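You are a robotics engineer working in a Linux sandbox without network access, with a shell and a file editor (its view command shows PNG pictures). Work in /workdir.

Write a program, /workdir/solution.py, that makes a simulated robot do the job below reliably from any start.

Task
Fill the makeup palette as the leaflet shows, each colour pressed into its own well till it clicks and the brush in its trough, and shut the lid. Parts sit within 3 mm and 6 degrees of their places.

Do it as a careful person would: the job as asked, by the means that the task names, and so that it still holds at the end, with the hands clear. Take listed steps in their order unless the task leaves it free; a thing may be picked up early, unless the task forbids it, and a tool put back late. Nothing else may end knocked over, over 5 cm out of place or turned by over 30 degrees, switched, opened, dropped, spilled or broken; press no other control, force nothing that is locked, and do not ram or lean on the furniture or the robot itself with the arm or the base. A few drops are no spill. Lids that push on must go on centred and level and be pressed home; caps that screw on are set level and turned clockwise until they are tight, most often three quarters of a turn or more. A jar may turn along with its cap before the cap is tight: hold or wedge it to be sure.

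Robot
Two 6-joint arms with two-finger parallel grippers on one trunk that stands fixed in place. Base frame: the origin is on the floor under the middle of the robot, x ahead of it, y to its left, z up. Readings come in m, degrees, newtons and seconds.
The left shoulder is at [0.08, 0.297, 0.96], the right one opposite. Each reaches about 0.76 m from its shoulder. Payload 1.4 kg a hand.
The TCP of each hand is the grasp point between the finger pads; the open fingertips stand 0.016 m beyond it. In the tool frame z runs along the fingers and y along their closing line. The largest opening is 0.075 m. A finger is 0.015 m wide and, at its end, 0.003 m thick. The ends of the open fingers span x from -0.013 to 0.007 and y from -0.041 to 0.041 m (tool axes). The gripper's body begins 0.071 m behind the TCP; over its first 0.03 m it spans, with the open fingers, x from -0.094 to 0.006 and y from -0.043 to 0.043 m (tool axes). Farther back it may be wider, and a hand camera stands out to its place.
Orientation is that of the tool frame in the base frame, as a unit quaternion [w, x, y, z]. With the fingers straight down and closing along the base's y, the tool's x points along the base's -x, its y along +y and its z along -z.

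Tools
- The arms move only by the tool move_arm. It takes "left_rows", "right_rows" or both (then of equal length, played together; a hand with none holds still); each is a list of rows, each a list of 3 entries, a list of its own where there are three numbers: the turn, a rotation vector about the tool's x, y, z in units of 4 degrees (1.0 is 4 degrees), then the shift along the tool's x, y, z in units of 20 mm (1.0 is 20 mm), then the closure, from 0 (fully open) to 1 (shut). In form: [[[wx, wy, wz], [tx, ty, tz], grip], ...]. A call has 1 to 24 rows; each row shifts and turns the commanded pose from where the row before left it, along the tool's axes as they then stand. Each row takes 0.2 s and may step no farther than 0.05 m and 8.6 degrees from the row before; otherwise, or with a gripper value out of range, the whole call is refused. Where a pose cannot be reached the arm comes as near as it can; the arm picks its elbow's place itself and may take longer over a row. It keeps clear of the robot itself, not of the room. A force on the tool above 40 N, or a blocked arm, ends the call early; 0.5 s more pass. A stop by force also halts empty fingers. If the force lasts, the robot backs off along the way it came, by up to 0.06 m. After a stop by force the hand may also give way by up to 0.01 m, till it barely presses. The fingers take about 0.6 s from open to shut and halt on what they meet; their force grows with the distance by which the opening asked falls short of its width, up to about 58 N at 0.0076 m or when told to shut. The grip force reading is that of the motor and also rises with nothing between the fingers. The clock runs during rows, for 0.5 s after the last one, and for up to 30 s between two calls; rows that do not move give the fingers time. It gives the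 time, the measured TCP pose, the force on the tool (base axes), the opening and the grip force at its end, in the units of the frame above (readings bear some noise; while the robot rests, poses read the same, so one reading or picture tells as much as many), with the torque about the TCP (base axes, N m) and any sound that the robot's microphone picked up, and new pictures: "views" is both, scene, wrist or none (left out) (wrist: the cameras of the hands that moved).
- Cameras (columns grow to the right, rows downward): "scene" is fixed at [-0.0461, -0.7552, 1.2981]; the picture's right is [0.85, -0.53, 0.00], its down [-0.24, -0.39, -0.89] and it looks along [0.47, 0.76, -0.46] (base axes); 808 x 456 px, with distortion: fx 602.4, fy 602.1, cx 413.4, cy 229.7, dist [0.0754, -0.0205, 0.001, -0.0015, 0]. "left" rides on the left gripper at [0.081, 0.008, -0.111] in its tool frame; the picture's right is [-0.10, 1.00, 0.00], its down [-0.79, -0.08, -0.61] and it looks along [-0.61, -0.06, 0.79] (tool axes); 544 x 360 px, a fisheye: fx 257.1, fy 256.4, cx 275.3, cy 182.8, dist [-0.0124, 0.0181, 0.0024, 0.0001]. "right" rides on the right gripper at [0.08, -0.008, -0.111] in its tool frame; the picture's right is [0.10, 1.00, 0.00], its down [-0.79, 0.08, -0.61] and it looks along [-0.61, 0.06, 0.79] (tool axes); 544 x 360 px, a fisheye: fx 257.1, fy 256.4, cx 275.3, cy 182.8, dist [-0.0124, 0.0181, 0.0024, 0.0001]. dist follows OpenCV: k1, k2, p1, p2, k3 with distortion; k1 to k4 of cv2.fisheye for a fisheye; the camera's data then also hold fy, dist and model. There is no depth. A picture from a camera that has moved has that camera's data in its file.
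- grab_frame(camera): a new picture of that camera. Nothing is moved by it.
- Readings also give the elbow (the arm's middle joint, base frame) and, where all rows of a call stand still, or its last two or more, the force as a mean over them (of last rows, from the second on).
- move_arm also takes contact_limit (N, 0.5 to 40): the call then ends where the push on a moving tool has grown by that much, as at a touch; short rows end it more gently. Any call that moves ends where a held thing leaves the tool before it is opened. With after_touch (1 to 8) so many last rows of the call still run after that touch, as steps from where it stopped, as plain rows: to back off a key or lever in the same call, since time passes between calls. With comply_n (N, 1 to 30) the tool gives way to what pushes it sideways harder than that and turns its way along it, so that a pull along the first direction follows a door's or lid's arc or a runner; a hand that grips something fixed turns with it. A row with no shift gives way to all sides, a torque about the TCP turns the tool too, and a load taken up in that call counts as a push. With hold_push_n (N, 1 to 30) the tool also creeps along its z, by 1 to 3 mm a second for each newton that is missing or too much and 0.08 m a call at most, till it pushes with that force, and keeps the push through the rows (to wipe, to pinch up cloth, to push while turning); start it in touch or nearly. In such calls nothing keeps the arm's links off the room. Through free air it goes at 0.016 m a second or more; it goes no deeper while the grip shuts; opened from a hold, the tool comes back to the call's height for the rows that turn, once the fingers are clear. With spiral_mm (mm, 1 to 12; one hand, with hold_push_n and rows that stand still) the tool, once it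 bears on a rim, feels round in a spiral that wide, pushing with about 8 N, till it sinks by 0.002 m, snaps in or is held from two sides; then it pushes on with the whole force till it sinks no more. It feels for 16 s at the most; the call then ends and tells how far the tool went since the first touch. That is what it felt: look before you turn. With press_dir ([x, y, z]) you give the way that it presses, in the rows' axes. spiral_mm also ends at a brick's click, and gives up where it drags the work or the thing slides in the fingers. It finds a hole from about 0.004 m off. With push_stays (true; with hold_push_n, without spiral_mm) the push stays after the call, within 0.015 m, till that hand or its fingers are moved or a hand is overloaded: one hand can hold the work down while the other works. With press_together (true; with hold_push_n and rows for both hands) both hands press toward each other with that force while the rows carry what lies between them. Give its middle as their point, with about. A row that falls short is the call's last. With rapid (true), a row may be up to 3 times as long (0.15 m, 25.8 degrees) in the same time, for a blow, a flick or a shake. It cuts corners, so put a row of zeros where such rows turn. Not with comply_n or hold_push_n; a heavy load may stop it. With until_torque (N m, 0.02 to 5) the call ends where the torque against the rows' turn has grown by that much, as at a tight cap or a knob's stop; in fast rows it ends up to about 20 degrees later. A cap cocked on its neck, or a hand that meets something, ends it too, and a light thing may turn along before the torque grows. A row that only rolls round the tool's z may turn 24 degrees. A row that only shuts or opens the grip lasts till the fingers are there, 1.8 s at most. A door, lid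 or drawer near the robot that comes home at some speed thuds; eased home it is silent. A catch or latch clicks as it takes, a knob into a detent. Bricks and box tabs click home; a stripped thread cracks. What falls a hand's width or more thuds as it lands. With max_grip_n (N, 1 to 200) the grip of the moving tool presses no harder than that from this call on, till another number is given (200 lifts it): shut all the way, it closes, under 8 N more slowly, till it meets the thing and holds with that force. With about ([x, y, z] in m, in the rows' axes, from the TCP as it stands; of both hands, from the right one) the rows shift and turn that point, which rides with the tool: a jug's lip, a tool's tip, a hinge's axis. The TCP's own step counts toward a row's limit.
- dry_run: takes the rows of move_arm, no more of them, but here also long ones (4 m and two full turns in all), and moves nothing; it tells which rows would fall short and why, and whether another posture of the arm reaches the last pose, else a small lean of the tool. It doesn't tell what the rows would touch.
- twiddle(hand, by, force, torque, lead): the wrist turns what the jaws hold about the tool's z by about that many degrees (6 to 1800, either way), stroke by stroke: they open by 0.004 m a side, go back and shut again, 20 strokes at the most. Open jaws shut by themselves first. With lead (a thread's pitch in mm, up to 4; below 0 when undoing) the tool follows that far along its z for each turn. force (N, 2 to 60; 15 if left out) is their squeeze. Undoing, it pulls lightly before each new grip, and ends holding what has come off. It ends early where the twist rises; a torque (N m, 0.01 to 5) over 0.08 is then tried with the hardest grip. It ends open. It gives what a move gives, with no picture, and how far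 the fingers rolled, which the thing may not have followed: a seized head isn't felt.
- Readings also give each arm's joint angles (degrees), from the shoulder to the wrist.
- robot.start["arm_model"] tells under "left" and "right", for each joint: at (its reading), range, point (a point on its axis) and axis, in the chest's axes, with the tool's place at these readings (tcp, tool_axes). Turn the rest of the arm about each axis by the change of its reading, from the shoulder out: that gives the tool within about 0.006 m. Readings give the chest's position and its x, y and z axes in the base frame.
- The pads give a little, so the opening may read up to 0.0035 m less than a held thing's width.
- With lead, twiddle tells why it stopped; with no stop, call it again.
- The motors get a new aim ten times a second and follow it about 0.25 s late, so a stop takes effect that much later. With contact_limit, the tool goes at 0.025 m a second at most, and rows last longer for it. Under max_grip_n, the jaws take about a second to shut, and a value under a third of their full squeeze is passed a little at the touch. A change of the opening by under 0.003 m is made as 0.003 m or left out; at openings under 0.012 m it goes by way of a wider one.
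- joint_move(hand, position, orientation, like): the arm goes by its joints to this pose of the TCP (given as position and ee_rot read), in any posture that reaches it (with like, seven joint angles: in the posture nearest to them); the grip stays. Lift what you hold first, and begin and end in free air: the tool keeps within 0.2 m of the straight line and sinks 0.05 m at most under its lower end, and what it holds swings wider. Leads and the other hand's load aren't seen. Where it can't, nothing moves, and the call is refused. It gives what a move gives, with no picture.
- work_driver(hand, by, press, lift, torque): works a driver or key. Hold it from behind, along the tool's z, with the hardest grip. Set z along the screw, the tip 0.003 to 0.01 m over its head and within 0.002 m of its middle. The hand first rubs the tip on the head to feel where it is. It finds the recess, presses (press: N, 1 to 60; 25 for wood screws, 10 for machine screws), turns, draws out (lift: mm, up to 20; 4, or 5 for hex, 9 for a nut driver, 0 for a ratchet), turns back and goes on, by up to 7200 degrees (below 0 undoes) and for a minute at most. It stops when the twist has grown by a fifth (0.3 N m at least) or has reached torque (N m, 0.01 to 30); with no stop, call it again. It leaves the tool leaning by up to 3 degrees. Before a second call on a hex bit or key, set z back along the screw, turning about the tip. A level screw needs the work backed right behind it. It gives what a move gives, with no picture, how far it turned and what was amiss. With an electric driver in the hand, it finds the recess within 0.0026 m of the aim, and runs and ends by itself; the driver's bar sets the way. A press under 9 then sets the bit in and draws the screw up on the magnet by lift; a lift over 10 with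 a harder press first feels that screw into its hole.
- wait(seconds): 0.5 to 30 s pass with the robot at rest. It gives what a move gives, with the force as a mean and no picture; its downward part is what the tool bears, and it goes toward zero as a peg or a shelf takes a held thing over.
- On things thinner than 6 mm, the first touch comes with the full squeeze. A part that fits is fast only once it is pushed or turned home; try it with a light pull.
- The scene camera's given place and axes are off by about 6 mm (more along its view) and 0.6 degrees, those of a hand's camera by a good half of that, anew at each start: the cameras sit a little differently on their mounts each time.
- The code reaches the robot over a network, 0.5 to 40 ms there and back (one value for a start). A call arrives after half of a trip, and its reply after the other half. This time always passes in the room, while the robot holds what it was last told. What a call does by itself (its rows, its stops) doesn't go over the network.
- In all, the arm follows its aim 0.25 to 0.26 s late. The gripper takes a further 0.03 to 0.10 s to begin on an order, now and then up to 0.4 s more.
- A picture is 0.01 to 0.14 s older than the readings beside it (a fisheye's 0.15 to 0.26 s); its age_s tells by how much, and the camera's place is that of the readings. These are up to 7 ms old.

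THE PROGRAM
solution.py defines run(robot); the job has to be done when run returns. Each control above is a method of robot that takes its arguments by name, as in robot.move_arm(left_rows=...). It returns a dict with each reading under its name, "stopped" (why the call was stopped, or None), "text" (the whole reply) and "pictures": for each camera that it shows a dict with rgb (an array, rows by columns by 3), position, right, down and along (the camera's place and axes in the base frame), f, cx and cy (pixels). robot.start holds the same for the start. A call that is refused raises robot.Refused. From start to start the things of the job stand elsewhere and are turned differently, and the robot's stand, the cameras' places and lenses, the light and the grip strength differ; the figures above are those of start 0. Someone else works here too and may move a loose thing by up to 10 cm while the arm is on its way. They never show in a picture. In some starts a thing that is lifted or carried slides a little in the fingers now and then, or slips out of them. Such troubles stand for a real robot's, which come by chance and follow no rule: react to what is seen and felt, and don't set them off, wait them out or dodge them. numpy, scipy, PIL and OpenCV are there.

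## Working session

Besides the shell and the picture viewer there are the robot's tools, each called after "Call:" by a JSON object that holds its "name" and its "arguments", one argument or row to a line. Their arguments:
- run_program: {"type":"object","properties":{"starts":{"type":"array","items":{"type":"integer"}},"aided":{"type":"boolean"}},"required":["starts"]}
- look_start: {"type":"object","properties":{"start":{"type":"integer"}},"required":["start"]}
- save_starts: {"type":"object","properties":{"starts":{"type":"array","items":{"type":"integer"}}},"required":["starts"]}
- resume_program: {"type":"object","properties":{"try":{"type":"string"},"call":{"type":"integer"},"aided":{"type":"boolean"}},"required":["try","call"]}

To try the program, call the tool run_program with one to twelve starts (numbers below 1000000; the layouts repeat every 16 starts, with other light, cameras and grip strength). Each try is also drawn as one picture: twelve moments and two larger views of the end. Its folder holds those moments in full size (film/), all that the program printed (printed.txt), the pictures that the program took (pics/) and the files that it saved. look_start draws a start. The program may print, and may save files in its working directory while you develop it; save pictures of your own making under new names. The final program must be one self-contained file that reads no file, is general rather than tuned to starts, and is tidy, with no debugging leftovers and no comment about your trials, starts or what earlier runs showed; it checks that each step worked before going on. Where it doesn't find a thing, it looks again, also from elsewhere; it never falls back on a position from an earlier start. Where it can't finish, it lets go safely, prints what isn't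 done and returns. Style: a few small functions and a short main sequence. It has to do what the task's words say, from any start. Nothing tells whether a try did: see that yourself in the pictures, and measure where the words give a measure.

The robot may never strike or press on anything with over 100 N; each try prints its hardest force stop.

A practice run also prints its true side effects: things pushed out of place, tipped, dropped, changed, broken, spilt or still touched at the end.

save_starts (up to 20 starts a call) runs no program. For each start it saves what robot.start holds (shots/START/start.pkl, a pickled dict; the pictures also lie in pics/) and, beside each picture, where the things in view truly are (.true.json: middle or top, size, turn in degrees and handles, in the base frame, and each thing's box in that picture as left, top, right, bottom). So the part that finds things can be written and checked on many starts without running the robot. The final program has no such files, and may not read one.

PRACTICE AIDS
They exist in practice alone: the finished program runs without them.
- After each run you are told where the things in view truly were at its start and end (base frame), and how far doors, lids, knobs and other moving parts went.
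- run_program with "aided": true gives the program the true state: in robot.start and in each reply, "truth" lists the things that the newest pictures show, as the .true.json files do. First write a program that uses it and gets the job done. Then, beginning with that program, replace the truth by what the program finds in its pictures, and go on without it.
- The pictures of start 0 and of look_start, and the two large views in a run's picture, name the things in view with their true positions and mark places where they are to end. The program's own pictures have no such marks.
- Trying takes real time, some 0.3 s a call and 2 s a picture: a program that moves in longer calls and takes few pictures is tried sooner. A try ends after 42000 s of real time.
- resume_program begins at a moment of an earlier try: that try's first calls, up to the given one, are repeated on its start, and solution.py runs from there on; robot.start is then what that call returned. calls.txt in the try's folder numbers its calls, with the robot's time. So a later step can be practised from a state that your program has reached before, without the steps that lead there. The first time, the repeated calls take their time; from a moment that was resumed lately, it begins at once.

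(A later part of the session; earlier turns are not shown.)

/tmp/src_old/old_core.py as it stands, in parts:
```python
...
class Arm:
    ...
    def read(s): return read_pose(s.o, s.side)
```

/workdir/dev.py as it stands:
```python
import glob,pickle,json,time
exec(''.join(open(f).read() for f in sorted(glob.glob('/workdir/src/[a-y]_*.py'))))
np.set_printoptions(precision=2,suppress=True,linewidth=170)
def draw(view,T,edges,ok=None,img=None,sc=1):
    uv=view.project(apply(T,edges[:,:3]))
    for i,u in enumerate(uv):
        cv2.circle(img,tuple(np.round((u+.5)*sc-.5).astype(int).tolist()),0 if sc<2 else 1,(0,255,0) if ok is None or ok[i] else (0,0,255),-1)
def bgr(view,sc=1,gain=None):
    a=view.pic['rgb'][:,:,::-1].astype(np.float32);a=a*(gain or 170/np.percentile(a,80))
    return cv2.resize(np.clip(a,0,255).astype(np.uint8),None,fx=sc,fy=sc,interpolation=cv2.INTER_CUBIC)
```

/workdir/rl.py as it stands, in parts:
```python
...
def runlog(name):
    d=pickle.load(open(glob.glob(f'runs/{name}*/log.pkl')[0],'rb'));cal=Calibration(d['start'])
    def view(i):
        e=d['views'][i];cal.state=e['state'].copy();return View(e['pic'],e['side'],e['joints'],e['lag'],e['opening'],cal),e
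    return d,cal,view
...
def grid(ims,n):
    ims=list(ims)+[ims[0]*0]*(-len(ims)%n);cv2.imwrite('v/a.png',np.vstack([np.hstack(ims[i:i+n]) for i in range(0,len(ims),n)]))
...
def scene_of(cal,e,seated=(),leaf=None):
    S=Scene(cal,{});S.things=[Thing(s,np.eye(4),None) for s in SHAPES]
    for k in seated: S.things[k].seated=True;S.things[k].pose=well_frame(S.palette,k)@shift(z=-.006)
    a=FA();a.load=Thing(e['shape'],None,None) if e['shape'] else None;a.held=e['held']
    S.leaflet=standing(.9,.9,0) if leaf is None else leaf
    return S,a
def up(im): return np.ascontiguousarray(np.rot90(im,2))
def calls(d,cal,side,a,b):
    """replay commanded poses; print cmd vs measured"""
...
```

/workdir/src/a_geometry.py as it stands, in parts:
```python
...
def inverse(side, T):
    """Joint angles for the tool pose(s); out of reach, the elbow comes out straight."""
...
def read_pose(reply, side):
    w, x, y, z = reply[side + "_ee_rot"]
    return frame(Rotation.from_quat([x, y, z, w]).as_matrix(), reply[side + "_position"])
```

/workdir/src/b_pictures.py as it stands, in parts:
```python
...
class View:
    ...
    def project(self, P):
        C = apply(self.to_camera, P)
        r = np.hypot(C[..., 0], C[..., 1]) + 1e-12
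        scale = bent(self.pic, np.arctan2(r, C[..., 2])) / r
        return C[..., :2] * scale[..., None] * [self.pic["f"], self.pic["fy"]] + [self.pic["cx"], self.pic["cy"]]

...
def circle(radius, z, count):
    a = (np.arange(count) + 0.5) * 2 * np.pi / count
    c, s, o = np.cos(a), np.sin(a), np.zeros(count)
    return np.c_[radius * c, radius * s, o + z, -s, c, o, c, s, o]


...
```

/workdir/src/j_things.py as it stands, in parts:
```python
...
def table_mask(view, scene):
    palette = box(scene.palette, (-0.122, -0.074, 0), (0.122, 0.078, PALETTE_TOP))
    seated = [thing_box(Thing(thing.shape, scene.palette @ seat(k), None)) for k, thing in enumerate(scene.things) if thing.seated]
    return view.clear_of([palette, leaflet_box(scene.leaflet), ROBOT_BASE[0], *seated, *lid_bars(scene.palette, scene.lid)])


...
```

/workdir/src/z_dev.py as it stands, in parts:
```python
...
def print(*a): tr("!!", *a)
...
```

Call:
{"name": "run_program", "arguments": {
  "starts": [17,19,21,22,23,24],
  "aided": true
}}

```text
start 17: the program ran to its end; ended at 756 s after 435 calls; force stops 0; side effects: none; picture: runs/022_start17/film.png
truly, at the start (base frame, m): makeup palette middle [0.382, -0.094, 0.746], turned -82.0 degrees; palette brush middle [0.384, -0.295, 0.746], turned 83.0 degrees; eye shadow pan middle [0.188, 0.051, 0.746], turned -146.0 degrees; eye shadow pan middle [0.29, 0.209, 0.746], turned -13.0 degrees; eye shadow pan middle [0.437, 0.076, 0.746], turned -123.0 degrees; eye shadow pan middle [0.369, 0.214, 0.746], turned 131.0 degrees; eye shadow pan middle [0.421, 0.131, 0.746], turned 168.0 degrees; eye shadow pan middle [0.269, 0.102, 0.746], turned -109.0 degrees; eye shadow pan middle [0.259, 0.011, 0.746], turned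 41.0 degrees; eye shadow pan middle [0.37, 0.297, 0.746], turned -142.0 degrees; blush pan middle [0.189, -0.195, 0.746], turned 90.0 degrees; blush pan middle [0.219, -0.402, 0.746], turned 53.0 degrees; blush pan middle [0.289, -0.275, 0.746], turned 38.0 degrees; blush pan middle [0.456, -0.366, 0.746], turned -174.0 degrees; palette lid middle [0.5, -0.078, 0.814], turned to 118.0 degrees (shut 0.0, open 118.0); palette leaflet middle [0.584, 0.255, 0.873], turned -90.0 degrees
truly, at the end (base frame, m): makeup palette middle [0.38, -0.093, 0.746], turned -82.0 degrees; palette brush middle [0.384, -0.295, 0.746], turned 83.0 degrees; eye shadow pan middle [0.411, 0.005, 0.753], turned -171.0 degrees; eye shadow pan middle [0.417, -0.04, 0.753], turned 98.0 degrees; eye shadow pan middle [0.424, -0.086, 0.753], turned -81.0 degrees; eye shadow pan middle [0.431, -0.131, 0.753], turned 8.0 degrees; eye shadow pan middle [0.367, -0.001, 0.753], turned -81.0 degrees; eye shadow pan middle [0.374, -0.047, 0.753], turned 9.0 degrees; eye shadow pan middle [0.259, 0.011, 0.746], turned 41.0 degrees; eye shadow pan middle [0.37, 0.297, 0.746], turned -142.0 degrees; blush pan middle [0.189, -0.195, 0.746], turned 90.0 degrees; blush pan middle [0.219, -0.402, 0.746], turned 53.0 degrees; blush pan middle [0.289, -0.275, 0.746], turned 38.0 degrees; blush pan middle [0.456, -0.366, 0.746], turned -174.0 degrees; door lever middle [0.039, 0.522, 1.021], turned to -0.0 degrees (shut 0.0, open 40.0); palette leaflet middle [0.584, 0.255, 0.873], turned -90.0 degrees
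truly, parts that move: palette lid turns from 0 (shut) to 118 (open) degrees: 118 at the start, 118 to 118 on the way, 118 at the end; door lever turns from 0 (shut) to 40 (open) degrees: -0 at the start, -0 to -0 on the way, -0 at the end
END t 756.4 calls 435 empty [6, 7, 8, 9, 10, 11, 12] lid 2.059488517353309

start 19: the program ran to its end; ended at 650 s after 480 calls; force stops 0; side effects: none; picture: runs/022_start19/film.png
truly, at the start (base frame, m): makeup palette middle [0.471, -0.118, 0.746], turned 170.0 degrees; palette brush middle [0.384, -0.299, 0.746], turned -77.0 degrees; eye shadow pan middle [0.327, 0.009, 0.746], turned 92.0 degrees; eye shadow pan middle [0.269, 0.14, 0.746], turned 69.0 degrees; eye shadow pan middle [0.506, 0.009, 0.746], turned -55.0 degrees; eye shadow pan middle [0.434, 0.03, 0.746], turned 16.0 degrees; eye shadow pan middle [0.446, 0.099, 0.746], turned -102.0 degrees; eye shadow pan middle [0.393, 0.141, 0.746], turned -167.0 degrees; eye shadow pan middle [0.402, 0.25, 0.746], turned -29.0 degrees; eye shadow pan middle [0.263, 0.27, 0.746], turned -29.0 degrees; blush pan middle [0.271, 0.01, 0.746], turned 35.0 degrees; blush pan middle [0.298, -0.08, 0.746], turned -109.0 degrees; blush pan middle [0.274, -0.16, 0.746], turned -63.0 degrees; blush pan middle [0.309, -0.339, 0.746], turned -9.0 degrees; palette lid middle [0.451, -0.235, 0.814], turned to 118.0 degrees (shut 0.0, open 118.0); palette leaflet middle [0.63, 0.305, 0.873], turned -89.0 degrees
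truly, at the end (base frame, m): makeup palette middle [0.466, -0.114, 0.746], turned 171.0 degrees; palette brush middle [0.384, -0.299, 0.746], turned -77.0 degrees; eye shadow pan middle [0.55, -0.172, 0.753], turned 81.0 degrees; eye shadow pan middle [0.505, -0.165, 0.753], turned -9.0 degrees; eye shadow pan middle [0.459, -0.158, 0.753], turned -98.0 degrees; eye shadow pan middle [0.414, -0.151, 0.753], turned -9.0 degrees; eye shadow pan middle [0.557, -0.129, 0.753], turned 172.0 degrees; eye shadow pan middle [0.512, -0.122, 0.753], turned 171.0 degrees; eye shadow pan middle [0.466, -0.115, 0.753], turned -99.0 degrees; eye shadow pan middle [0.421, -0.108, 0.753], turned -98.0 degrees; blush pan middle [0.564, -0.084, 0.752], turned -18.0 degrees; blush pan middle [0.518, -0.077, 0.752], turned -69.0 degrees; blush pan middle [0.473, -0.07, 0.752], turned 156.0 degrees; blush pan middle [0.427, -0.063, 0.752], turned -14.0 degrees; palette lid middle [0.448, -0.232, 0.814], turned to 118.0 degrees (shut 0.0, open 118.0); door lever middle [0.089, 0.572, 1.021], turned to -0.0 degrees (shut 0.0, open 40.0)
truly, parts that move: palette lid turns from 0 (shut) to 118 (open) degrees: 118 at the start, 118 to 118 on the way, 118 at the end; door lever turns from 0 (shut) to 40 (open) degrees: -0 at the start, -0 to -0 on the way, -0 at the end
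                            ~~~~~~~~~^^^^^^^
  File "solution.py", line 1845, in make_room
    drag(scene, take_arm(scene, side), palettes, rib)
    ~~~~^^^^^^^^^^^^^^^^^^^^^^^^^^^^^^^^^^^^^^^^^^^^^
  File "solution.py", line 1938, in g
    try: r = f(*a, **k)
             ~^^^^^^^^^
  File "solution.py", line 1786, in drag
    arm.settle(backed(scene.palette @ rib, 0.015), 0.003)
    ~~~~~~~~~~^^^^^^^^^^^^^^^^^^^^^^^^^^^^^^^^^^^^^^^^^^^
  File "solution.py", line 1938, in g
    try: r = f(*a, **k)
             ~^^^^^^^^^
TypeError: Arm.settle() missing 1 required positional argument: 'tries'

END t 649.7 calls 480 empty [12] lid 2.059488517353309

start 21: the program ran to its end; ended at 294 s after 173 calls; force stops 0; side effects: none; picture: runs/022_start21/film.png
truly, at the start (base frame, m): makeup palette middle [0.638, -0.053, 0.746], turned 71.0 degrees; palette brush middle [0.676, -0.26, 0.746], turned -151.0 degrees; eye shadow pan middle [0.518, 0.138, 0.746], turned -134.0 degrees; eye shadow pan middle [0.49, 0.279, 0.746], turned -163.0 degrees; eye shadow pan middle [0.622, 0.38, 0.746], turned 137.0 degrees; eye shadow pan middle [0.448, 0.123, 0.746], turned -91.0 degrees; eye shadow pan middle [0.567, 0.258, 0.746], turned -109.0 degrees; eye shadow pan middle [0.521, 0.443, 0.746], turned -137.0 degrees; eye shadow pan middle [0.437, 0.366, 0.746], turned -155.0 degrees; eye shadow pan middle [0.573, 0.313, 0.746], turned -87.0 degrees; blush pan middle [0.464, 0.035, 0.746], turned -19.0 degrees; blush pan middle [0.411, -0.157, 0.746], turned 63.0 degrees; blush pan middle [0.539, -0.354, 0.746], turned -25.0 degrees; blush pan middle [0.483, -0.268, 0.746], turned 171.0 degrees; door lever middle [0.239, 0.622, 1.021], turned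 to -0.0 degrees (shut 0.0, open 40.0); palette lid middle [0.525, -0.015, 0.814], turned to 118.0 degrees (shut 0.0, open 118.0)
truly, at the end (base frame, m): makeup palette middle [0.639, -0.054, 0.746], turned 72.0 degrees; palette brush middle [0.676, -0.26, 0.746], turned -151.0 degrees; eye shadow pan middle [0.567, -0.127, 0.753], turned -19.0 degrees; eye shadow pan middle [0.582, -0.083, 0.753], turned 162.0 degrees; eye shadow pan middle [0.622, 0.38, 0.746], turned 137.0 degrees; eye shadow pan middle [0.448, 0.123, 0.746], turned -91.0 degrees; eye shadow pan middle [0.567, 0.258, 0.746], turned -109.0 degrees; eye shadow pan middle [0.521, 0.443, 0.746], turned -137.0 degrees; eye shadow pan middle [0.437, 0.366, 0.746], turned -155.0 degrees; eye shadow pan middle [0.573, 0.313, 0.746], turned -87.0 degrees; blush pan middle [0.464, 0.035, 0.746], turned -19.0 degrees; blush pan middle [0.411, -0.157, 0.746], turned 63.0 degrees; blush pan middle [0.539, -0.354, 0.746], turned -25.0 degrees; blush pan middle [0.483, -0.268, 0.746], turned 171.0 degrees; palette lid middle [0.526, -0.016, 0.814], turned to 118.0 degrees (shut 0.0, open 118.0); door lever middle [0.239, 0.622, 1.021], turned to -0.0 degrees (shut 0.0, open 40.0)
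truly, parts that move: door lever turns from 0 (shut) to 40 (open) degrees: -0 at the start, -0 to -0 on the way, -0 at the end; palette lid turns from 0 (shut) to 118 (open) degrees: 118 at the start, 118 to 118 on the way, 118 at the end; door turns from 0 (shut) to 100 (open) degrees: 0 at the start, 0 to 0 on the way, 0 at the end
                            ~~~~~~~~~^^^^^^^
  File "solution.py", line 1845, in make_room
    drag(scene, take_arm(scene, side), palettes, rib)
    ~~~~^^^^^^^^^^^^^^^^^^^^^^^^^^^^^^^^^^^^^^^^^^^^^
  File "solution.py", line 1938, in g
    try: r = f(*a, **k)
             ~^^^^^^^^^
  File "solution.py", line 1786, in drag
    arm.settle(backed(scene.palette @ rib, 0.015), 0.003)
    ~~~~~~~~~~^^^^^^^^^^^^^^^^^^^^^^^^^^^^^^^^^^^^^^^^^^^
  File "solution.py", line 1938, in g
    try: r = f(*a, **k)
             ~^^^^^^^^^
TypeError: Arm.settle() missing 1 required positional argument: 'tries'

END t 294.3 calls 173 empty [2, 3, 4, 5, 6, 7, 8, 9, 10, 11, 12] lid 2.059488517353309

start 22: the program ran to its end; ended at 561 s after 407 calls; force stops 0; side effects: none; picture: runs/022_start22/film.png
truly, at the start (base frame, m): makeup palette middle [0.513, -0.05, 0.746], turned -93.0 degrees; palette brush middle [0.441, -0.214, 0.746], turned -2.0 degrees; eye shadow pan middle [0.44, 0.155, 0.746], turned 167.0 degrees; eye shadow pan middle [0.372, 0.128, 0.746], turned -37.0 degrees; eye shadow pan middle [0.507, 0.253, 0.746], turned 1.0 degrees; eye shadow pan middle [0.482, 0.348, 0.746], turned -8.0 degrees; eye shadow pan middle [0.567, 0.138, 0.746], turned 130.0 degrees; eye shadow pan middle [0.512, 0.115, 0.746], turned 151.0 degrees; eye shadow pan middle [0.349, 0.185, 0.746], turned 36.0 degrees;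 eye shadow pan middle [0.371, 0.03, 0.746], turned 102.0 degrees; blush pan middle [0.382, -0.267, 0.746], turned -156.0 degrees; blush pan middle [0.378, -0.129, 0.746], turned 42.0 degrees; blush pan middle [0.733, -0.218, 0.746], turned 116.0 degrees; blush pan middle [0.619, -0.21, 0.746], turned 21.0 degrees; palette lid middle [0.632, -0.055, 0.814], turned to 118.0 degrees (shut 0.0, open 118.0); palette leaflet middle [0.722, 0.301, 0.873], turned -90.0 degrees
truly, at the end (base frame, m): makeup palette middle [0.508, -0.047, 0.746], turned -92.0 degrees; palette brush middle [0.441, -0.214, 0.746], turned -2.0 degrees; eye shadow pan middle [0.557, 0.043, 0.753], turned 178.0 degrees; eye shadow pan middle [0.555, -0.003, 0.753], turned -3.0 degrees; eye shadow pan middle [0.553, -0.049, 0.753], turned -92.0 degrees; eye shadow pan middle [0.551, -0.094, 0.753], turned -92.0 degrees; eye shadow pan middle [0.513, 0.045, 0.753], turned 87.0 degrees; eye shadow pan middle [0.511, -0.001, 0.753], turned 87.0 degrees; eye shadow pan middle [0.509, -0.047, 0.753], turned -3.0 degrees; eye shadow pan middle [0.507, -0.093, 0.753], turned 86.0 degrees; blush pan middle [0.382, -0.267, 0.746], turned -156.0 degrees; blush pan middle [0.378, -0.129, 0.746], turned 42.0 degrees; blush pan middle [0.733, -0.218, 0.746], turned 116.0 degrees; blush pan middle [0.619, -0.21, 0.746], turned 21.0 degrees; palette lid middle [0.627, -0.052, 0.814], turned to 118.0 degrees (shut 0.0, open 118.0); door lever middle [0.189, 0.572, 1.021], turned to -0.0 degrees (shut 0.0, open 40.0)
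truly, parts that move: palette lid turns from 0 (shut) to 118 (open) degrees: 118 at the start, 118 to 118 on the way, 118 at the end; door lever turns from 0 (shut) to 40 (open) degrees: -0 at the start, -0 to -0 on the way, -0 at the end; door turns from 0 (shut) to 100 (open) degrees: 0 at the start, 0 to 0 on the way, 0 at the end
                            ~~~~~~~~~^^^^^^^
  File "solution.py", line 1845, in make_room
    drag(scene, take_arm(scene, side), palettes, rib)
    ~~~~^^^^^^^^^^^^^^^^^^^^^^^^^^^^^^^^^^^^^^^^^^^^^
  File "solution.py", line 1938, in g
    try: r = f(*a, **k)
             ~^^^^^^^^^
  File "solution.py", line 1786, in drag
    arm.settle(backed(scene.palette @ rib, 0.015), 0.003)
    ~~~~~~~~~~^^^^^^^^^^^^^^^^^^^^^^^^^^^^^^^^^^^^^^^^^^^
  File "solution.py", line 1938, in g
    try: r = f(*a, **k)
             ~^^^^^^^^^
TypeError: Arm.settle() missing 1 required positional argument: 'tries'

END t 561.0 calls 407 empty [8, 9, 10, 11, 12] lid 2.059488517353309

start 23: the program ran to its end; ended at 240 s after 164 calls; force stops 0; side effects: shadow brown is still touched; picture: runs/022_start23/film.png
truly, at the start (base frame, m): makeup palette middle [0.578, -0.129, 0.746], turned -93.0 degrees; palette brush middle [0.493, -0.335, 0.746], turned -162.0 degrees; eye shadow pan middle [0.451, 0.215, 0.746], turned -31.0 degrees; eye shadow pan middle [0.464, -0.119, 0.746], turned 171.0 degrees; eye shadow pan middle [0.572, 0.15, 0.746], turned 142.0 degrees; eye shadow pan middle [0.534, 0.236, 0.746], turned -37.0 degrees; eye shadow pan middle [0.429, -0.173, 0.746], turned -83.0 degrees; eye shadow pan middle [0.409, -0.273, 0.746], turned -73.0 degrees; eye shadow pan middle [0.514, 0.09, 0.746], turned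 68.0 degrees; eye shadow pan middle [0.45, -0.03, 0.746], turned -51.0 degrees; blush pan middle [0.417, -0.429, 0.746], turned -132.0 degrees; blush pan middle [0.717, -0.373, 0.746], turned 126.0 degrees; blush pan middle [0.462, -0.264, 0.746], turned -169.0 degrees; blush pan middle [0.615, -0.323, 0.746], turned -11.0 degrees; palette lid middle [0.697, -0.134, 0.814], turned to 118.0 degrees (shut 0.0, open 118.0)
truly, at the end (base frame, m): makeup palette middle [0.577, -0.129, 0.746], turned -92.0 degrees; palette brush middle [0.493, -0.335, 0.746], turned -162.0 degrees; eye shadow pan middle [0.625, -0.038, 0.754], turned -92.0 degrees; eye shadow pan middle [0.623, -0.084, 0.753], turned 178.0 degrees; eye shadow pan middle [0.228, 0.301, 0.982], turned -179.0 degrees; eye shadow pan middle [0.534, 0.236, 0.746], turned -37.0 degrees; eye shadow pan middle [0.429, -0.173, 0.746], turned -83.0 degrees; eye shadow pan middle [0.409, -0.273, 0.746], turned -73.0 degrees; eye shadow pan middle [0.514, 0.09, 0.746], turned 68.0 degrees; eye shadow pan middle [0.45, -0.03, 0.746], turned -51.0 degrees; blush pan middle [0.417, -0.429, 0.746], turned -132.0 degrees; blush pan middle [0.717, -0.373, 0.746], turned 126.0 degrees; blush pan middle [0.462, -0.264, 0.746], turned -169.0 degrees; blush pan middle [0.615, -0.323, 0.746], turned -11.0 degrees; door middle [-0.05, 0.472, 0.999], turned to 0.0 degrees (shut 0.0, open 100.0)
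truly, parts that move: palette lid turns from 0 (shut) to 118 (open) degrees: 118 at the start, 117.9 to 118 on the way, 118 at the end; door turns from 0 (shut) to 100 (open) degrees: 0 at the start, 0 to 0 on the way, 0 at the end; door lever turns from 0 (shut) to 40 (open) degrees: -0 at the start, -0 to -0 on the way, -0 at the end
END t 239.8 calls 164 empty [2, 3, 4, 5, 6, 7, 8, 9, 10, 11, 12] lid 2.059488517353309

start 24: the program ran to its end; ended at 586 s after 417 calls; force stops 0; side effects: none; picture: runs/022_start24/film.png
truly, at the start (base frame, m): makeup palette middle [0.522, -0.077, 0.746], turned -91.0 degrees; palette brush middle [0.641, -0.265, 0.746], turned -5.0 degrees; eye shadow pan middle [0.553, 0.258, 0.746], turned 148.0 degrees; eye shadow pan middle [0.463, 0.147, 0.746], turned 84.0 degrees; eye shadow pan middle [0.401, 0.134, 0.746], turned 43.0 degrees; eye shadow pan middle [0.473, 0.213, 0.746], turned -143.0 degrees; eye shadow pan middle [0.373, -0.119, 0.746], turned 26.0 degrees; eye shadow pan middle [0.484, 0.096, 0.746], turned 80.0 degrees; eye shadow pan middle [0.398, 0.251, 0.746], turned -25.0 degrees; eye shadow pan middle [0.571, 0.33, 0.746], turned 99.0 degrees; blush pan middle [0.45, -0.258, 0.746], turned 26.0 degrees; blush pan middle [0.414, -0.439, 0.746], turned -21.0 degrees; blush pan middle [0.504, -0.359, 0.746], turned -12.0 degrees; blush pan middle [0.349, -0.229, 0.746], turned 54.0 degrees; palette lid middle [0.641, -0.08, 0.814], turned to 118.0 degrees (shut 0.0, open 118.0); door lever middle [0.189, 0.522, 1.021], turned to -0.0 degrees (shut 0.0, open 40.0)
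truly, at the end (base frame, m): makeup palette middle [0.52, -0.076, 0.746], turned -91.0 degrees; palette brush middle [0.641, -0.265, 0.746], turned -5.0 degrees; eye shadow pan middle [0.567, 0.016, 0.753], turned 89.0 degrees; eye shadow pan middle [0.566, -0.03, 0.753], turned 179.0 degrees; eye shadow pan middle [0.565, -0.076, 0.753], turned -1.0 degrees; eye shadow pan middle [0.564, -0.122, 0.753], turned 179.0 degrees; eye shadow pan middle [0.523, 0.016, 0.753], turned 88.0 degrees; eye shadow pan middle [0.522, -0.03, 0.753], turned 179.0 degrees; eye shadow pan middle [0.521, -0.076, 0.753], turned -92.0 degrees; eye shadow pan middle [0.52, -0.122, 0.753], turned 179.0 degrees; blush pan middle [0.45, -0.258, 0.746], turned 26.0 degrees; blush pan middle [0.504, -0.359, 0.746], turned -12.0 degrees; blush pan middle [0.349, -0.229, 0.746], turned 54.0 degrees; palette lid middle [0.639, -0.078, 0.814], turned to 118.0 degrees (shut 0.0, open 118.0); door lever middle [0.189, 0.522, 1.021], turned to -0.0 degrees (shut 0.0, open 40.0); palette leaflet middle [0.718, 0.232, 0.873], turned -92.0 degrees
truly, parts that move: palette lid turns from 0 (shut) to 118 (open) degrees: 118 at the start, 118 to 118 on the way, 118 at the end; door lever turns from 0 (shut) to 40 (open) degrees: -0 at the start, -0 to -0 on the way, -0 at the end; door turns from 0 (shut) to 100 (open) degrees: 0 at the start, 0 to 0 on the way, 0 at the end
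                            ~~~~~~~~~^^^^^^^
  File "solution.py", line 1845, in make_room
    drag(scene, take_arm(scene, side), palettes, rib)
    ~~~~^^^^^^^^^^^^^^^^^^^^^^^^^^^^^^^^^^^^^^^^^^^^^
  File "solution.py", line 1938, in g
    try: r = f(*a, **k)
             ~^^^^^^^^^
  File "solution.py", line 1786, in drag
    arm.settle(backed(scene.palette @ rib, 0.015), 0.003)
    ~~~~~~~~~~^^^^^^^^^^^^^^^^^^^^^^^^^^^^^^^^^^^^^^^^^^^
  File "solution.py", line 1938, in g
    try: r = f(*a, **k)
             ~^^^^^^^^^
TypeError: Arm.settle() missing 1 required positional argument: 'tries'

END t 586.2 calls 417 empty [8, 9, 10, 11, 12] lid 2.059488517353309
```

```bash
cd /workdir && cat > lint.py <<'E'
import ast,builtins,glob,sys,symtable
src=''.join(open(f).read() for f in sorted(glob.glob('/workdir/src/[a-y]_*.py')));T=ast.parse(src)
F={};M={}
for n in T.body:
    if isinstance(n,ast.FunctionDef): F[n.name]=(n.args,0)
    if isinstance(n,ast.ClassDef):
        for m in n.body:
            if isinstance(m,ast.FunctionDef):
                if m.name=='__init__': F[n.name]=(m.args,1)
                elif not m.decorator_list: M.setdefault(m.name,[]).append((m.args,1))
def ok(c,a,skip):
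    if any(isinstance(x,ast.Starred) for x in c.args) or any(k.arg is None for k in c.keywords): return True
    names=[x.arg for x in a.args][skip:];need=names[:len(names)-len(a.defaults)];kw=[k.arg for k in c.keywords]
    return (len(c.args)<=len(names) or a.vararg) and all(n in kw for n in need[len(c.args):]) and (a.kwarg or all(k in names[len(c.args):] for k in kw))
for c in ast.walk(T):
    if isinstance(c,ast.Call):
        S=[F[c.func.id]] if isinstance(c.func,ast.Name) and c.func.id in F else M.get(c.func.attr) if isinstance(c.func,ast.Attribute) else None
        if S and not any(ok(c,*s) for s in S): print('CALL',c.lineno,ast.unparse(c)[:100])
top=symtable.symtable(src,'s','exec');G={s.get_name() for s in top.get_symbols() if s.is_assigned() or s.is_imported() or s.is_namespace()};used=set()
def walk(t):
    for s in t.get_symbols():
        n=s.get_name()
        if s.is_referenced() and (s.is_global() or t is top):
            used.add(n)
            if n not in G and not hasattr(builtins,n): print('UNDEFINED',n,'in',t.get_name())
        if t is not top and t.get_type()=='function' and s.is_local() and n in F: print('SHADOW',n,'in',t.get_name())
        if t is not top and t.get_type()=='function' and s.is_local() and not s.is_referenced() and n not in('_','self') and t.get_name()!='lambda' and not any(n in [x.get_name() for x in ch.get_symbols()] for ch in t.get_children()): print('unused local',n,'in',t.get_name())
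    for c in t.get_children(): walk(c)
walk(top);print('unused:',G-used-{'run'})
A={n.attr for n in ast.walk(T) if isinstance(n,ast.Attribute) and isinstance(n.ctx,ast.Load)}
print('unused attrs:',({n.attr for n in ast.walk(T) if isinstance(n,ast.Attribute) and isinstance(n.ctx,ast.Store)}|set(M))-A)
print('long lines:',[i+1 for i,l in enumerate(src.split('\n')) if len(l)>124],'lines',src.count('\n'))
E
python3 lint.py; for s in 17 19 21 22 23 24; do echo == $s; grep '!!\|\*\* [^N]' runs/022_start$s/trace.txt | cut -c1-140; done
```

```text
CALL 1786 arm.settle(backed(scene.palette @ rib, 0.015), 0.003)
unused local point in sweeps
unused local opening in finger_corners
unused local hx in rectangle
unused local hy in rectangle
unused local z in rectangle
unused local nx in rectangle
unused local ny in rectangle
unused local trim in rectangle
unused local .0 in genexpr
unused local .0 in genexpr
unused local .0 in genexpr
unused local .0 in genexpr
unused local w in finger_edges
unused local start in __init__
unused local .0 in genexpr
unused local frames in arm_spheres
unused local T in lid_bars
unused local away in loose
unused local .0 in genexpr
SHADOW around in well_costs
unused local scene in setting_costs
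unused local k in setting_costs
unused local palette in setting_costs
unused local yaws in free_spots
unused local scene in handles
unused local start in sweep
unused local goal in sweep
unused local palettes in in_the_way
unused local room in in_the_way
SHADOW around in plan_drag
unused local .0 in genexpr
unused local .0 in genexpr
unused local .0 in genexpr
unused local empty in search_palette
unused local .0 in genexpr
unused local start in locate_leaflet
unused local .0 in genexpr
unused local .0 in genexpr
unused local .0 in genexpr
unused local .0 in genexpr
unused local across in brush_score
unused local view in scan
unused local mask in scan
unused local point in scan
unused local .0 in genexpr
unused local .0 in genexpr
unused local .0 in genexpr
unused local shape in assign
unused local inward in route
unused local .0 in genexpr
unused local .0 in genexpr
unused local more in find_things
SHADOW turn in pick_up
unused local palettes in drag
unused local spot in shut_lid
unused local axes in shut_lid
unused: {'hold', 'well_rim'}
unused attrs: {'edges'}
long lines: [832, 1245, 1270, 1440, 1521, 1819] lines 1903
== 17
  89.5  44 !! Trouble: a thing or its well is out of reach
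 151.0  76 !! Trouble: the thing has moved
 407.1 265 !! Trouble: the thing has moved
 427.4 273 !! Trouble: the thing has moved
 443.2 279 !! Trouble: the thing has moved
 454.2 285 !! Trouble: the thing has moved
 480.4 296 !! Trouble: the thing has moved
 615.9 377 !! Trouble: the thing has moved
 636.4 385 !! Trouble: the thing has moved
 655.8 393 !! Trouble: the thing has moved
 678.0 403 !! Trouble: the thing has moved
 698.8 411 !! Trouble: the thing has moved
 718.5 419 !! Trouble: the thing has moved
 738.0 427 !! Trouble: the thing has moved
== 19
== 21
== 22
== 23
 143.6  93   ** stopped in row 2 (right hand): the arm was blocked (hand on something outside); the commanded pose is now the measured one N
 143.6  93 !! Trouble: stopped in row 2 (right hand): the arm was blocked (hand on something outside); the commanded pose is now the measure
 223.1 150  ** left hand out of reach, approached as far as the arm can row 1 (row 1: joint 6 at its end (1 is at the shoulder); short by 0.
 223.1 150 !! Trouble: left hand out of reach, approached as far as the arm can
 224.7 151 ** left hand out of reach, approached as far as the arm can row 5 (row 5: joint 4, 6 at its end (1 is at the shoulder); short by 
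 224.7 151 !! Trouble: left hand out of reach, approached as far as the arm can
 225.6 152 ** left hand out of reach, approached as far as the arm can row 2 (row 2: joint 4, 6 at its end (1 is at the shoulder); short by 
 225.6 152 !! Trouble: left hand out of reach, approached as far as the arm can
 226.6 153 ** left hand out of reach, approached as far as the arm can row 2 (row 2: joint 4, 6 at its end (1 is at the shoulder); short by 
 226.6 153 !! Trouble: left hand out of reach, approached as far as the arm can
 227.5 154 ** left hand out of reach, approached as far as the arm can row 2 (row 2: joint 4, 6 at its end (1 is at the shoulder); short by 
 227.5 154 !! Trouble: left hand out of reach, approached as far as the arm can
 228.5 155 ** left hand out of reach, approached as far as the arm can row 2 (row 2: joint 4, 6 at its end (1 is at the shoulder); short by 
 228.5 155 !! Trouble: left hand out of reach, approached as far as the arm can
 229.4 156 ** left hand out of reach, approached as far as the arm can row 2 (row 2: joint 4, 6 at its end (1 is at the shoulder); short by 
 229.4 156 !! Trouble: left hand out of reach, approached as far as the arm can
 230.2 157 ** left hand out of reach, approached as far as the arm can row 1 (row 1: joint 4, 6 at its end (1 is at the shoulder); short by 
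 230.2 157 !! Trouble: left hand out of reach, approached as far as the arm can
 231.1 158 ** left hand out of reach, approached as far as the arm can row 2 (row 2: joint 4, 6 at its end (1 is at the shoulder); short by 
 231.1 158 !! Trouble: left hand out of reach, approached as far as the arm can
 232.1 159 ** left hand out of reach, approached as far as the arm can row 2 (row 2: joint 4, 6 at its end (1 is at the shoulder); short by 
 232.1 159 !! Trouble: left hand out of reach, approached as far as the arm can
 232.8 160 ** left hand out of reach, approached as far as the arm can row 1 (row 1: joint 4, 6 at its end (1 is at the shoulder); short by 
 232.8 160 !! Trouble: left hand out of reach, approached as far as the arm can
 233.6 161 ** left hand out of reach, approached as far as the arm can row 1 (row 1: joint 4, 6 at its end (1 is at the shoulder); short by 
 233.6 161 !! Trouble: left hand out of reach, approached as far as the arm can
 234.3 162 ** left hand out of reach, approached as far as the arm can row 1 (row 1: joint 4, 6 at its end (1 is at the shoulder); short by 
 234.3 162 !! Trouble: left hand out of reach, approached as far as the arm can
 235.0 163 ** left hand out of reach, approached as far as the arm can row 1 (row 1: joint 4, 6 at its end (1 is at the shoulder); short by 
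 235.0 163 !! Trouble: left hand out of reach, approached as far as the arm can
== 24
 497.6 366  ** left hand out of reach, approached as far as the arm can row 8 (row 8: joint 6 at its end (1 is at the shoulder); short by 0.
 497.6 366 !! Trouble: left hand out of reach, approached as far as the arm can
```

```bash
cd /workdir && sed -i "/unused local/d" lint.py; t() { awk -v a=$2 -v b=$3 '$2>=a && $2<=b' runs/$1/trace.txt | cut -c1-${4:-175}; }; t 022_start17 40 52 260; echo; t 022_start17 262 285; echo; t 022_start17 374 393; echo; t 022_start23 84 100; echo; t 022_start23 138 150 330; echo;  t 022_start24 362 367 330
```

```text
  83.1  41    look -> #14 left
  83.1  41    check_palette -> True surprise 1.88 [ 2.  -2.9 -0.2]
  83.1  41   look_at
  87.2  42    route -> left 2 [399.5  66.1 878.2] yaw 8 tilt -26
  89.5  44    look -> #15 left
  89.5  44    check_palette -> True surprise 2.56 [ 2.4 -2.6 -0.3]
  89.5  44  find_things -> (0.182,0.048,33) (0.286,0.209,75) (0.435,0.074,56) (0.366,0.214,41) (0.419,0.129,77) (0.264,0.101,71) (0.255,0.009,42) (0.368,0.297,38) (0.184,-0.198,-10) (0.214,-0.408,-0) (0.284,-0.279,0) (0.452,-0.372,0) (0.378,-0.298,83) cpu 27
  89.5  44 plan_drag -> None cpu 8
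  89.5  44 !! Trouble: a thing or its well is out of reach
  89.5  44 look_at
  99.5  45  route -> left 2 [293.7 -30.6 892.2] yaw -126 tilt -12
 105.1  47  look -> #16 left
 105.1  47  check_palette -> True surprise 4.24 [ 1.2 -3.1 -0.1]
 105.1  47 notice -> [11, 12]
 105.1  47 look_at
 106.7  48  route -> left 2 [136.8  25.6 906.4] yaw -30 tilt -8
 111.4  50  look -> #17 left
 111.4  50  check_palette -> True surprise 4.97 [ 0.7 -3.4 -0. ]
 111.4  50 notice -> [1, 3, 4, 5, 6, 7]
 111.4  50 look_at
 111.4  50  route -> left 2 [ 240.  300. 1000.] yaw 0 tilt 0
 116.2  52  route -> right 2 [213.8 -27.5 912.5] yaw 53 tilt -16

 400.9 262  press_home -> True
 400.9 262 fill 5 0.00 left 12.00
 400.9 262  pick_up 5 (0.266,0.104,72) 2
 402.1 263   route -> left 2 [267.1 108.2 814. ] yaw -108 tilt -12
 407.1 265   look -> #39 left
 407.1 265   refit -> False
 407.1 265   notice -> []
 407.1 265 !! Trouble: the thing has moved
 407.1 265 look_at
 407.1 265  route -> left 2 [ 240.  300. 1000.] yaw 0 tilt 0
 413.1 267  route -> right 2 [233.2  77.8 865.6] yaw 47 tilt -16
 417.4 269  look -> #40 right
 417.4 269  check_palette -> True surprise 11.52 [-1.1 -0.7  0.5]
 417.4 269 notice -> [5, 6, 7]
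 417.4 269 fill 5 0.00 left 12.00
 417.4 269  route -> right 2 [ 240. -300. 1000.] yaw 0 tilt 0
 422.0 270  pick_up 5 (0.266,0.105,70) 2
 422.8 271   route -> left 2 [268.  109.2 814. ] yaw -110 tilt -12
 427.4 273   look -> #41 left
 427.4 273   refit -> False
 427.4 273   notice -> []
 427.4 273 !! Trouble: the thing has moved
 427.4 273 look_at
 429.2 274  route -> left 2 [255.1  47.8 876. ] yaw 24 tilt -17
 434.9 276  look -> #42 left
 434.9 276  check_palette -> True surprise 0.84 [-1.1 -0.9  0.6]
 434.9 276 notice -> [5, 6, 7]
 434.9 276 fill 5 0.00 left 12.00
 434.9 276  pick_up 5 (0.266,0.103,71) 2
 437.6 277   route -> left 2 [267.2 106.8 814. ] yaw -109 tilt -12
 443.2 279   look -> #43 left
 443.2 279   refit -> False
 443.2 279   notice -> []
 443.2 279 !! Trouble: the thing has moved
 443.2 279 look_at
 445.1 280  route -> left 2 [294.4 163.5 861.5] yaw -42 tilt -13
 448.5 282  look -> #44 left
 448.5 282  check_palette -> True surprise 3.50 [-1.3 -1.1  0.6]
 448.5 282 notice -> [5, 6, 7, 8]
 448.5 282 fill 5 0.00 left 12.00
 448.5 282  pick_up 5 (0.266,0.103,71) 2
 450.7 283   route -> left 2 [267.6 107.4 814. ] yaw -109 tilt -12
 454.2 285   look -> #45 left
 454.2 285   refit -> False
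 454.2 285   notice -> []
 454.2 285 !! Trouble: the thing has moved
 454.2 285 look_at
 454.2 285  route -> left 2 [ 240.  300. 1000.] yaw 0 tilt 0

 609.3 374  pick_up 6 (0.255,0.011,41) 1
 610.6 375   route -> right 2 [260.6   5.  814.1] yaw 131 tilt -19
 615.9 377   look -> #67 right
 615.9 377   refit -> False
 615.9 377   notice -> []
 615.9 377 !! Trouble: the thing has moved
 615.9 377 look_at
 615.9 377  route -> right 2 [ 240. -300. 1000.] yaw 0 tilt 0
 622.5 379  route -> left 2 [214.5  21.8 865.2] yaw -23 tilt -24
 626.1 381  look -> #68 left
 626.1 381  check_palette -> True surprise 3.97 [-1.5 -1.8  0.5]
 626.1 381 notice -> [6, 7, 10]
 626.1 381 fill 6 0.32 right 19.00
 626.1 381  route -> left 2 [ 240.  300. 1000.] yaw 0 tilt 0
 630.3 382  pick_up 6 (0.254,0.011,42) 1
 631.0 383   route -> right 2 [259.7   5.4 814.1] yaw 132 tilt -19
 636.4 385   look -> #69 right
 636.4 385   refit -> False
 636.4 385   notice -> []
 636.4 385 !! Trouble: the thing has moved
 636.4 385 look_at
 636.4 385  route -> right 2 [ 240. -300. 1000.] yaw 0 tilt 0
 642.5 387  route -> left 2 [229.4 108.1 863.8] yaw 27 tilt 4
 646.0 389  look -> #70 left
 646.0 389  check_palette -> True surprise 0.97 [-1.4 -1.8  0.6]
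 646.0 389 notice -> [6]
 646.0 389 fill 6 0.36 right 19.00
 646.0 389  route -> left 2 [ 240.  300. 1000.] yaw 0 tilt 0
 649.8 390  pick_up 6 (0.256,0.012,42) 1
 650.5 391   route -> right 2 [261.1   5.9 814.1] yaw 132 tilt -19
 655.8 393   look -> #71 right
 655.8 393   refit -> False
 655.8 393   notice -> []
 655.8 393 !! Trouble: the thing has moved
 655.8 393 look_at

 136.4  86   touch -> 13.00 err [6.3 2.8 2.6] F 4.20
 143.6  93   ** stopped in row 2 (right hand): the arm was blocked (hand on something outside); the commanded pose is now the measured one None
 143.6  93 !! Trouble: stopped in row 2 (right hand): the arm was blocked (hand on something outside); the commanded pose is now the measured one
 145.7  95 fill 1 0.69 right 33.00
 145.7  95  pick_up 1 (0.464,-0.123,80) 3
 146.9  96   route -> right 3 [ 450.  -120.1  813.3] yaw -10 tilt -33
 150.8  98   look -> #17 right
 150.8  98   refit -> True
 150.8  98   notice -> [1, 4, 5, 7, 10]
 153.0  99   settle -> [2.7 0.5 2.3]

 205.1 138  look -> #20 left
 205.1 138  refit -> True
 205.1 138  notice -> [2, 6]
 208.3 140  settle -> [-1.7 -3.   2.1]
 211.5 143  touch -> 4.00 err [2.9 3.6 0.3] F 3.60
 211.5 143  feel -> True 0.00
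 212.3 144  look -> #21 left
 212.3 144  refit -> True
 214.3 146  settle -> [-3.  -3.2  0.9]
 216.9 148 pick_up -> 26.90 [ 0.3  0.  11.7]
 216.9 148 put_down (0.465,0.050,120)
 216.9 148  route -> left 3 [468.   44.8 798.3] yaw 120 tilt -19
 223.1 150  ** left hand out of reach, approached as far as the arm can row 1 (row 1: joint 6 at its end (1 is at the shoulder); short by 0.003 m and 6.0 degrees)
 223.1 150 !! Trouble: left hand out of reach, approached as far as the arm can

 486.9 362  settle -> [ 2.  -2.3  0.4]
 490.0 364 pick_up -> 27.00 [-2.7  0.  11.6]
 490.0 364 put_down (0.390,0.050,90)
 490.0 364  route -> left 3 [390.   44.  798.6] yaw 90 tilt -12
 497.6 366  ** left hand out of reach, approached as far as the arm can row 8 (row 8: joint 6 at its end (1 is at the shoulder); short by 0.005 m and 7.0 degrees)
 497.6 366 !! Trouble: left hand out of reach, approached as far as the arm can
```

```bash
cd /workdir && t() { awk -v a=$2 -v b=$3 '$2>=a && $2<=b' runs/$1/trace.txt | cut -c1-${4:-175}; }; t 022_start23 60 86;  t 022_start23 120 135; cat > t2.py <<'E'
from rl import *
np.set_printoptions(precision=1,floatmode='fixed')
d,cal,view=runlog('022_start23');calls(d,cal,'right',79,94);print(np.degrees(inverse('right',read_pose(d['log'][90]['o'],'right'))))
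d,cal,view=runlog('022_start17');ims=[]
for i in (39,67,16,17):
    v,e=view(i);S,a=scene_of(cal,e);m=table_mask(v,S);im=bgr(v,1.25);im[cv2.resize(m.astype(np.uint8),None,fx=1.25,fy=1.25)==0]//=2
    print(v.eye)
    for z in (.857,):
        for u in v.project([(.161,y,z) for y in np.arange(-.42,.42,.01)]): cv2.circle(im,tuple(np.round(u*1.25).astype(int).tolist()),1,(0,255,0),-1)
    ims.append(up(im))
grid(ims,2)
E
python3 t2.py
```

```text
 101.0  60  pick_up -> 26.90 [-0.   0.  13.5]
 101.0  60  set_in 0
 101.0  60   route -> right 3 [617.5 -44.3 809.9] yaw -3 tilt -39
 105.1  62   look -> #16 right
 105.1  62   check_load -> 0.42 x,y,z [-0.   0.  13.5] tilt 0.33 err vs palette [ 0.5 -7.  -0.2] true tilt 1
 105.1  62   check_palette -> True surprise 3.47 [ 6.1  3.5 -0.3]
 111.1  67   touch -> 10.00 err [ 2.5  3.1 -0.8] F 4.50
 112.0  68   ease_in (-1, 1)
 114.3  70    settle -> [2.7 3.  4.4]
 116.2  72    touch -> 1.00 err [ 0.1 -1.3 -0.3] F 1.80
 120.0  74   ease_in -> True [-4.5  0.4 -4.4 -0.8  0.3  0.3] F 2.70
 123.8  77  press_home 0
 126.1  78   route -> right 3 [619.  -51.  792.7] yaw 24 tilt -40
 129.4  80   settle -> [ 1.9 -1.1  1.4]
 136.4  86   touch -> 13.00 err [6.3 2.8 2.6] F 4.20
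 179.2 120   ease_in -> True [-2.  -0.2 -4.9 -0.5  0.1  0.1] F 2.40
 182.0 123  press_home 1
 184.1 124   route -> right 2 [618.  -95.5 793.8] yaw 20 tilt -32
 187.6 127   settle -> [-0.1 -1.2  2. ]
 189.5 129   touch -> 1.00 err [1.7 1.2 3.5] F 1.70
 192.4 132   ** None snap
 193.7 133   press -> True max F 16.30
 195.2 134  press_home -> True
 195.2 134 plan_relay -> 0.56
 195.2 134 route -> right 2 [ 240. -300. 1000.] yaw 0 tilt 0
 199.7 135 pick_up 2 (0.580,0.148,51) 3
79 2 p [618.0 -47.7 780.9] cmd-meas [ 3.7 -0.7 -2.6] dq [-0.1  0.7 -0.6 -0.6 -0.4 -0.0] F [-9.8 -4.9  1.4] op 0.0
80 1 p [620.4 -47.0 780.6] cmd-meas [-0.2 -0.2 -6.0] dq [-0.1  1.0 -0.9  0.5  0.2 -0.0] F [-3.8 -1.9  1.8] op 0.0
81 3 p [624.0 -46.7 776.0] cmd-meas [ -2.5  -1.4 -11.4] dq [-0.1  1.1 -0.0 -0.2  0.2  0.1] F [-3.5 -0.6  1.5] op 0.0
82 2 p [624.5 -46.4 775.6] cmd-meas [ -5.5  -2.3 -16.3] dq [-0.1  1.5 -0.0  0.3  0.3  0.2] F [-0.3 -0.5  3.1] op 0.0
83 3 p [625.6 -45.8 775.7] cmd-meas [ -5.8  -2.5 -17.7] dq [-0.0  1.7 -0.2  0.5  0.2  0.0] F [-0.4  0.2  3.4] op 0.0
84 4 p [625.9 -44.9 775.9] cmd-meas [ -6.8  -3.4 -21.7] dq [-0.1  2.0 -0.1  0.3  0.2  0.0] F [2.8 1.0 2.7] op 0.0
85 5 p [628.1 -45.2 775.0] cmd-meas [ -8.1  -3.6 -23.3] dq [-0.0  2.2 -0.3  0.8  0.2 -0.0] F [-5.3 -2.4  4.2] op 0.0
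86 2 p [628.4 -47.4 772.9] cmd-meas [-34.7 -15.3 -55.0] dq [ 0.1  3.4  1.9  3.9 -0.0  0.1] F [0.1 0.4 8.2] op 0.0
87 2 p [628.8 -46.0 771.1] cmd-meas [-54.8 -25.1 -79.1] dq [ 0.0  5.1  2.5  6.8  0.0 -0.1] F [-2.5 -1.4 11.2] op 0.0
88 2 p [632.0 -45.5 767.8] cmd-meas [ -78.4  -35.6 -100.2] dq [ 0.0  6.4  3.0 10.8  0.2 -0.0] F [-0.5 -1.7 13.6] op 0.0
89 2 p [638.2 -49.5 759.7] cmd-meas [-105.6  -43.1 -114.7] dq [ 0.2  7.0  3.9 15.2  1.1 -0.1] F [ 1.9  0.6 16.3] op 0.0
90 2 p [636.3 -50.7 756.1] cmd-meas [-126.3  -52.4 -131.5] dq [ 0.3  8.6  4.7 17.0  0.9 -0.3] F [ 1.9 -0.7 18.4] op 0.0
91 2 p [635.8 -49.8 754.5] cmd-meas [-149.3  -64.1 -148.5] dq [ 0.2 10.2  5.6 19.3  1.0 -0.4] F [-1.5 -2.1 22.5] op 0.0
92 2 p [646.3 -45.4 766.7] cmd-meas [0.0 0.0 0.0] dq [0.0 0.0 0.0 0.0 0.0 0.0] F [-12.4  -5.8   5.0] op 0.0
93 4 p [635.2 -48.0 781.1] cmd-meas [12.6  4.6 36.7] dq [-0.0 -4.2  3.5 -5.7 -0.3  0.0] F [ 6.8  2.3 -3.4] op 0.0
[ 24.8  65.8 -27.2 -84.6  -1.1   1.4]
[0.3 0.2 0.9]
[ 0.3 -0.1  0.9]
[0.4 0.0 1.0]
[0.1 0.1 1.0]
```

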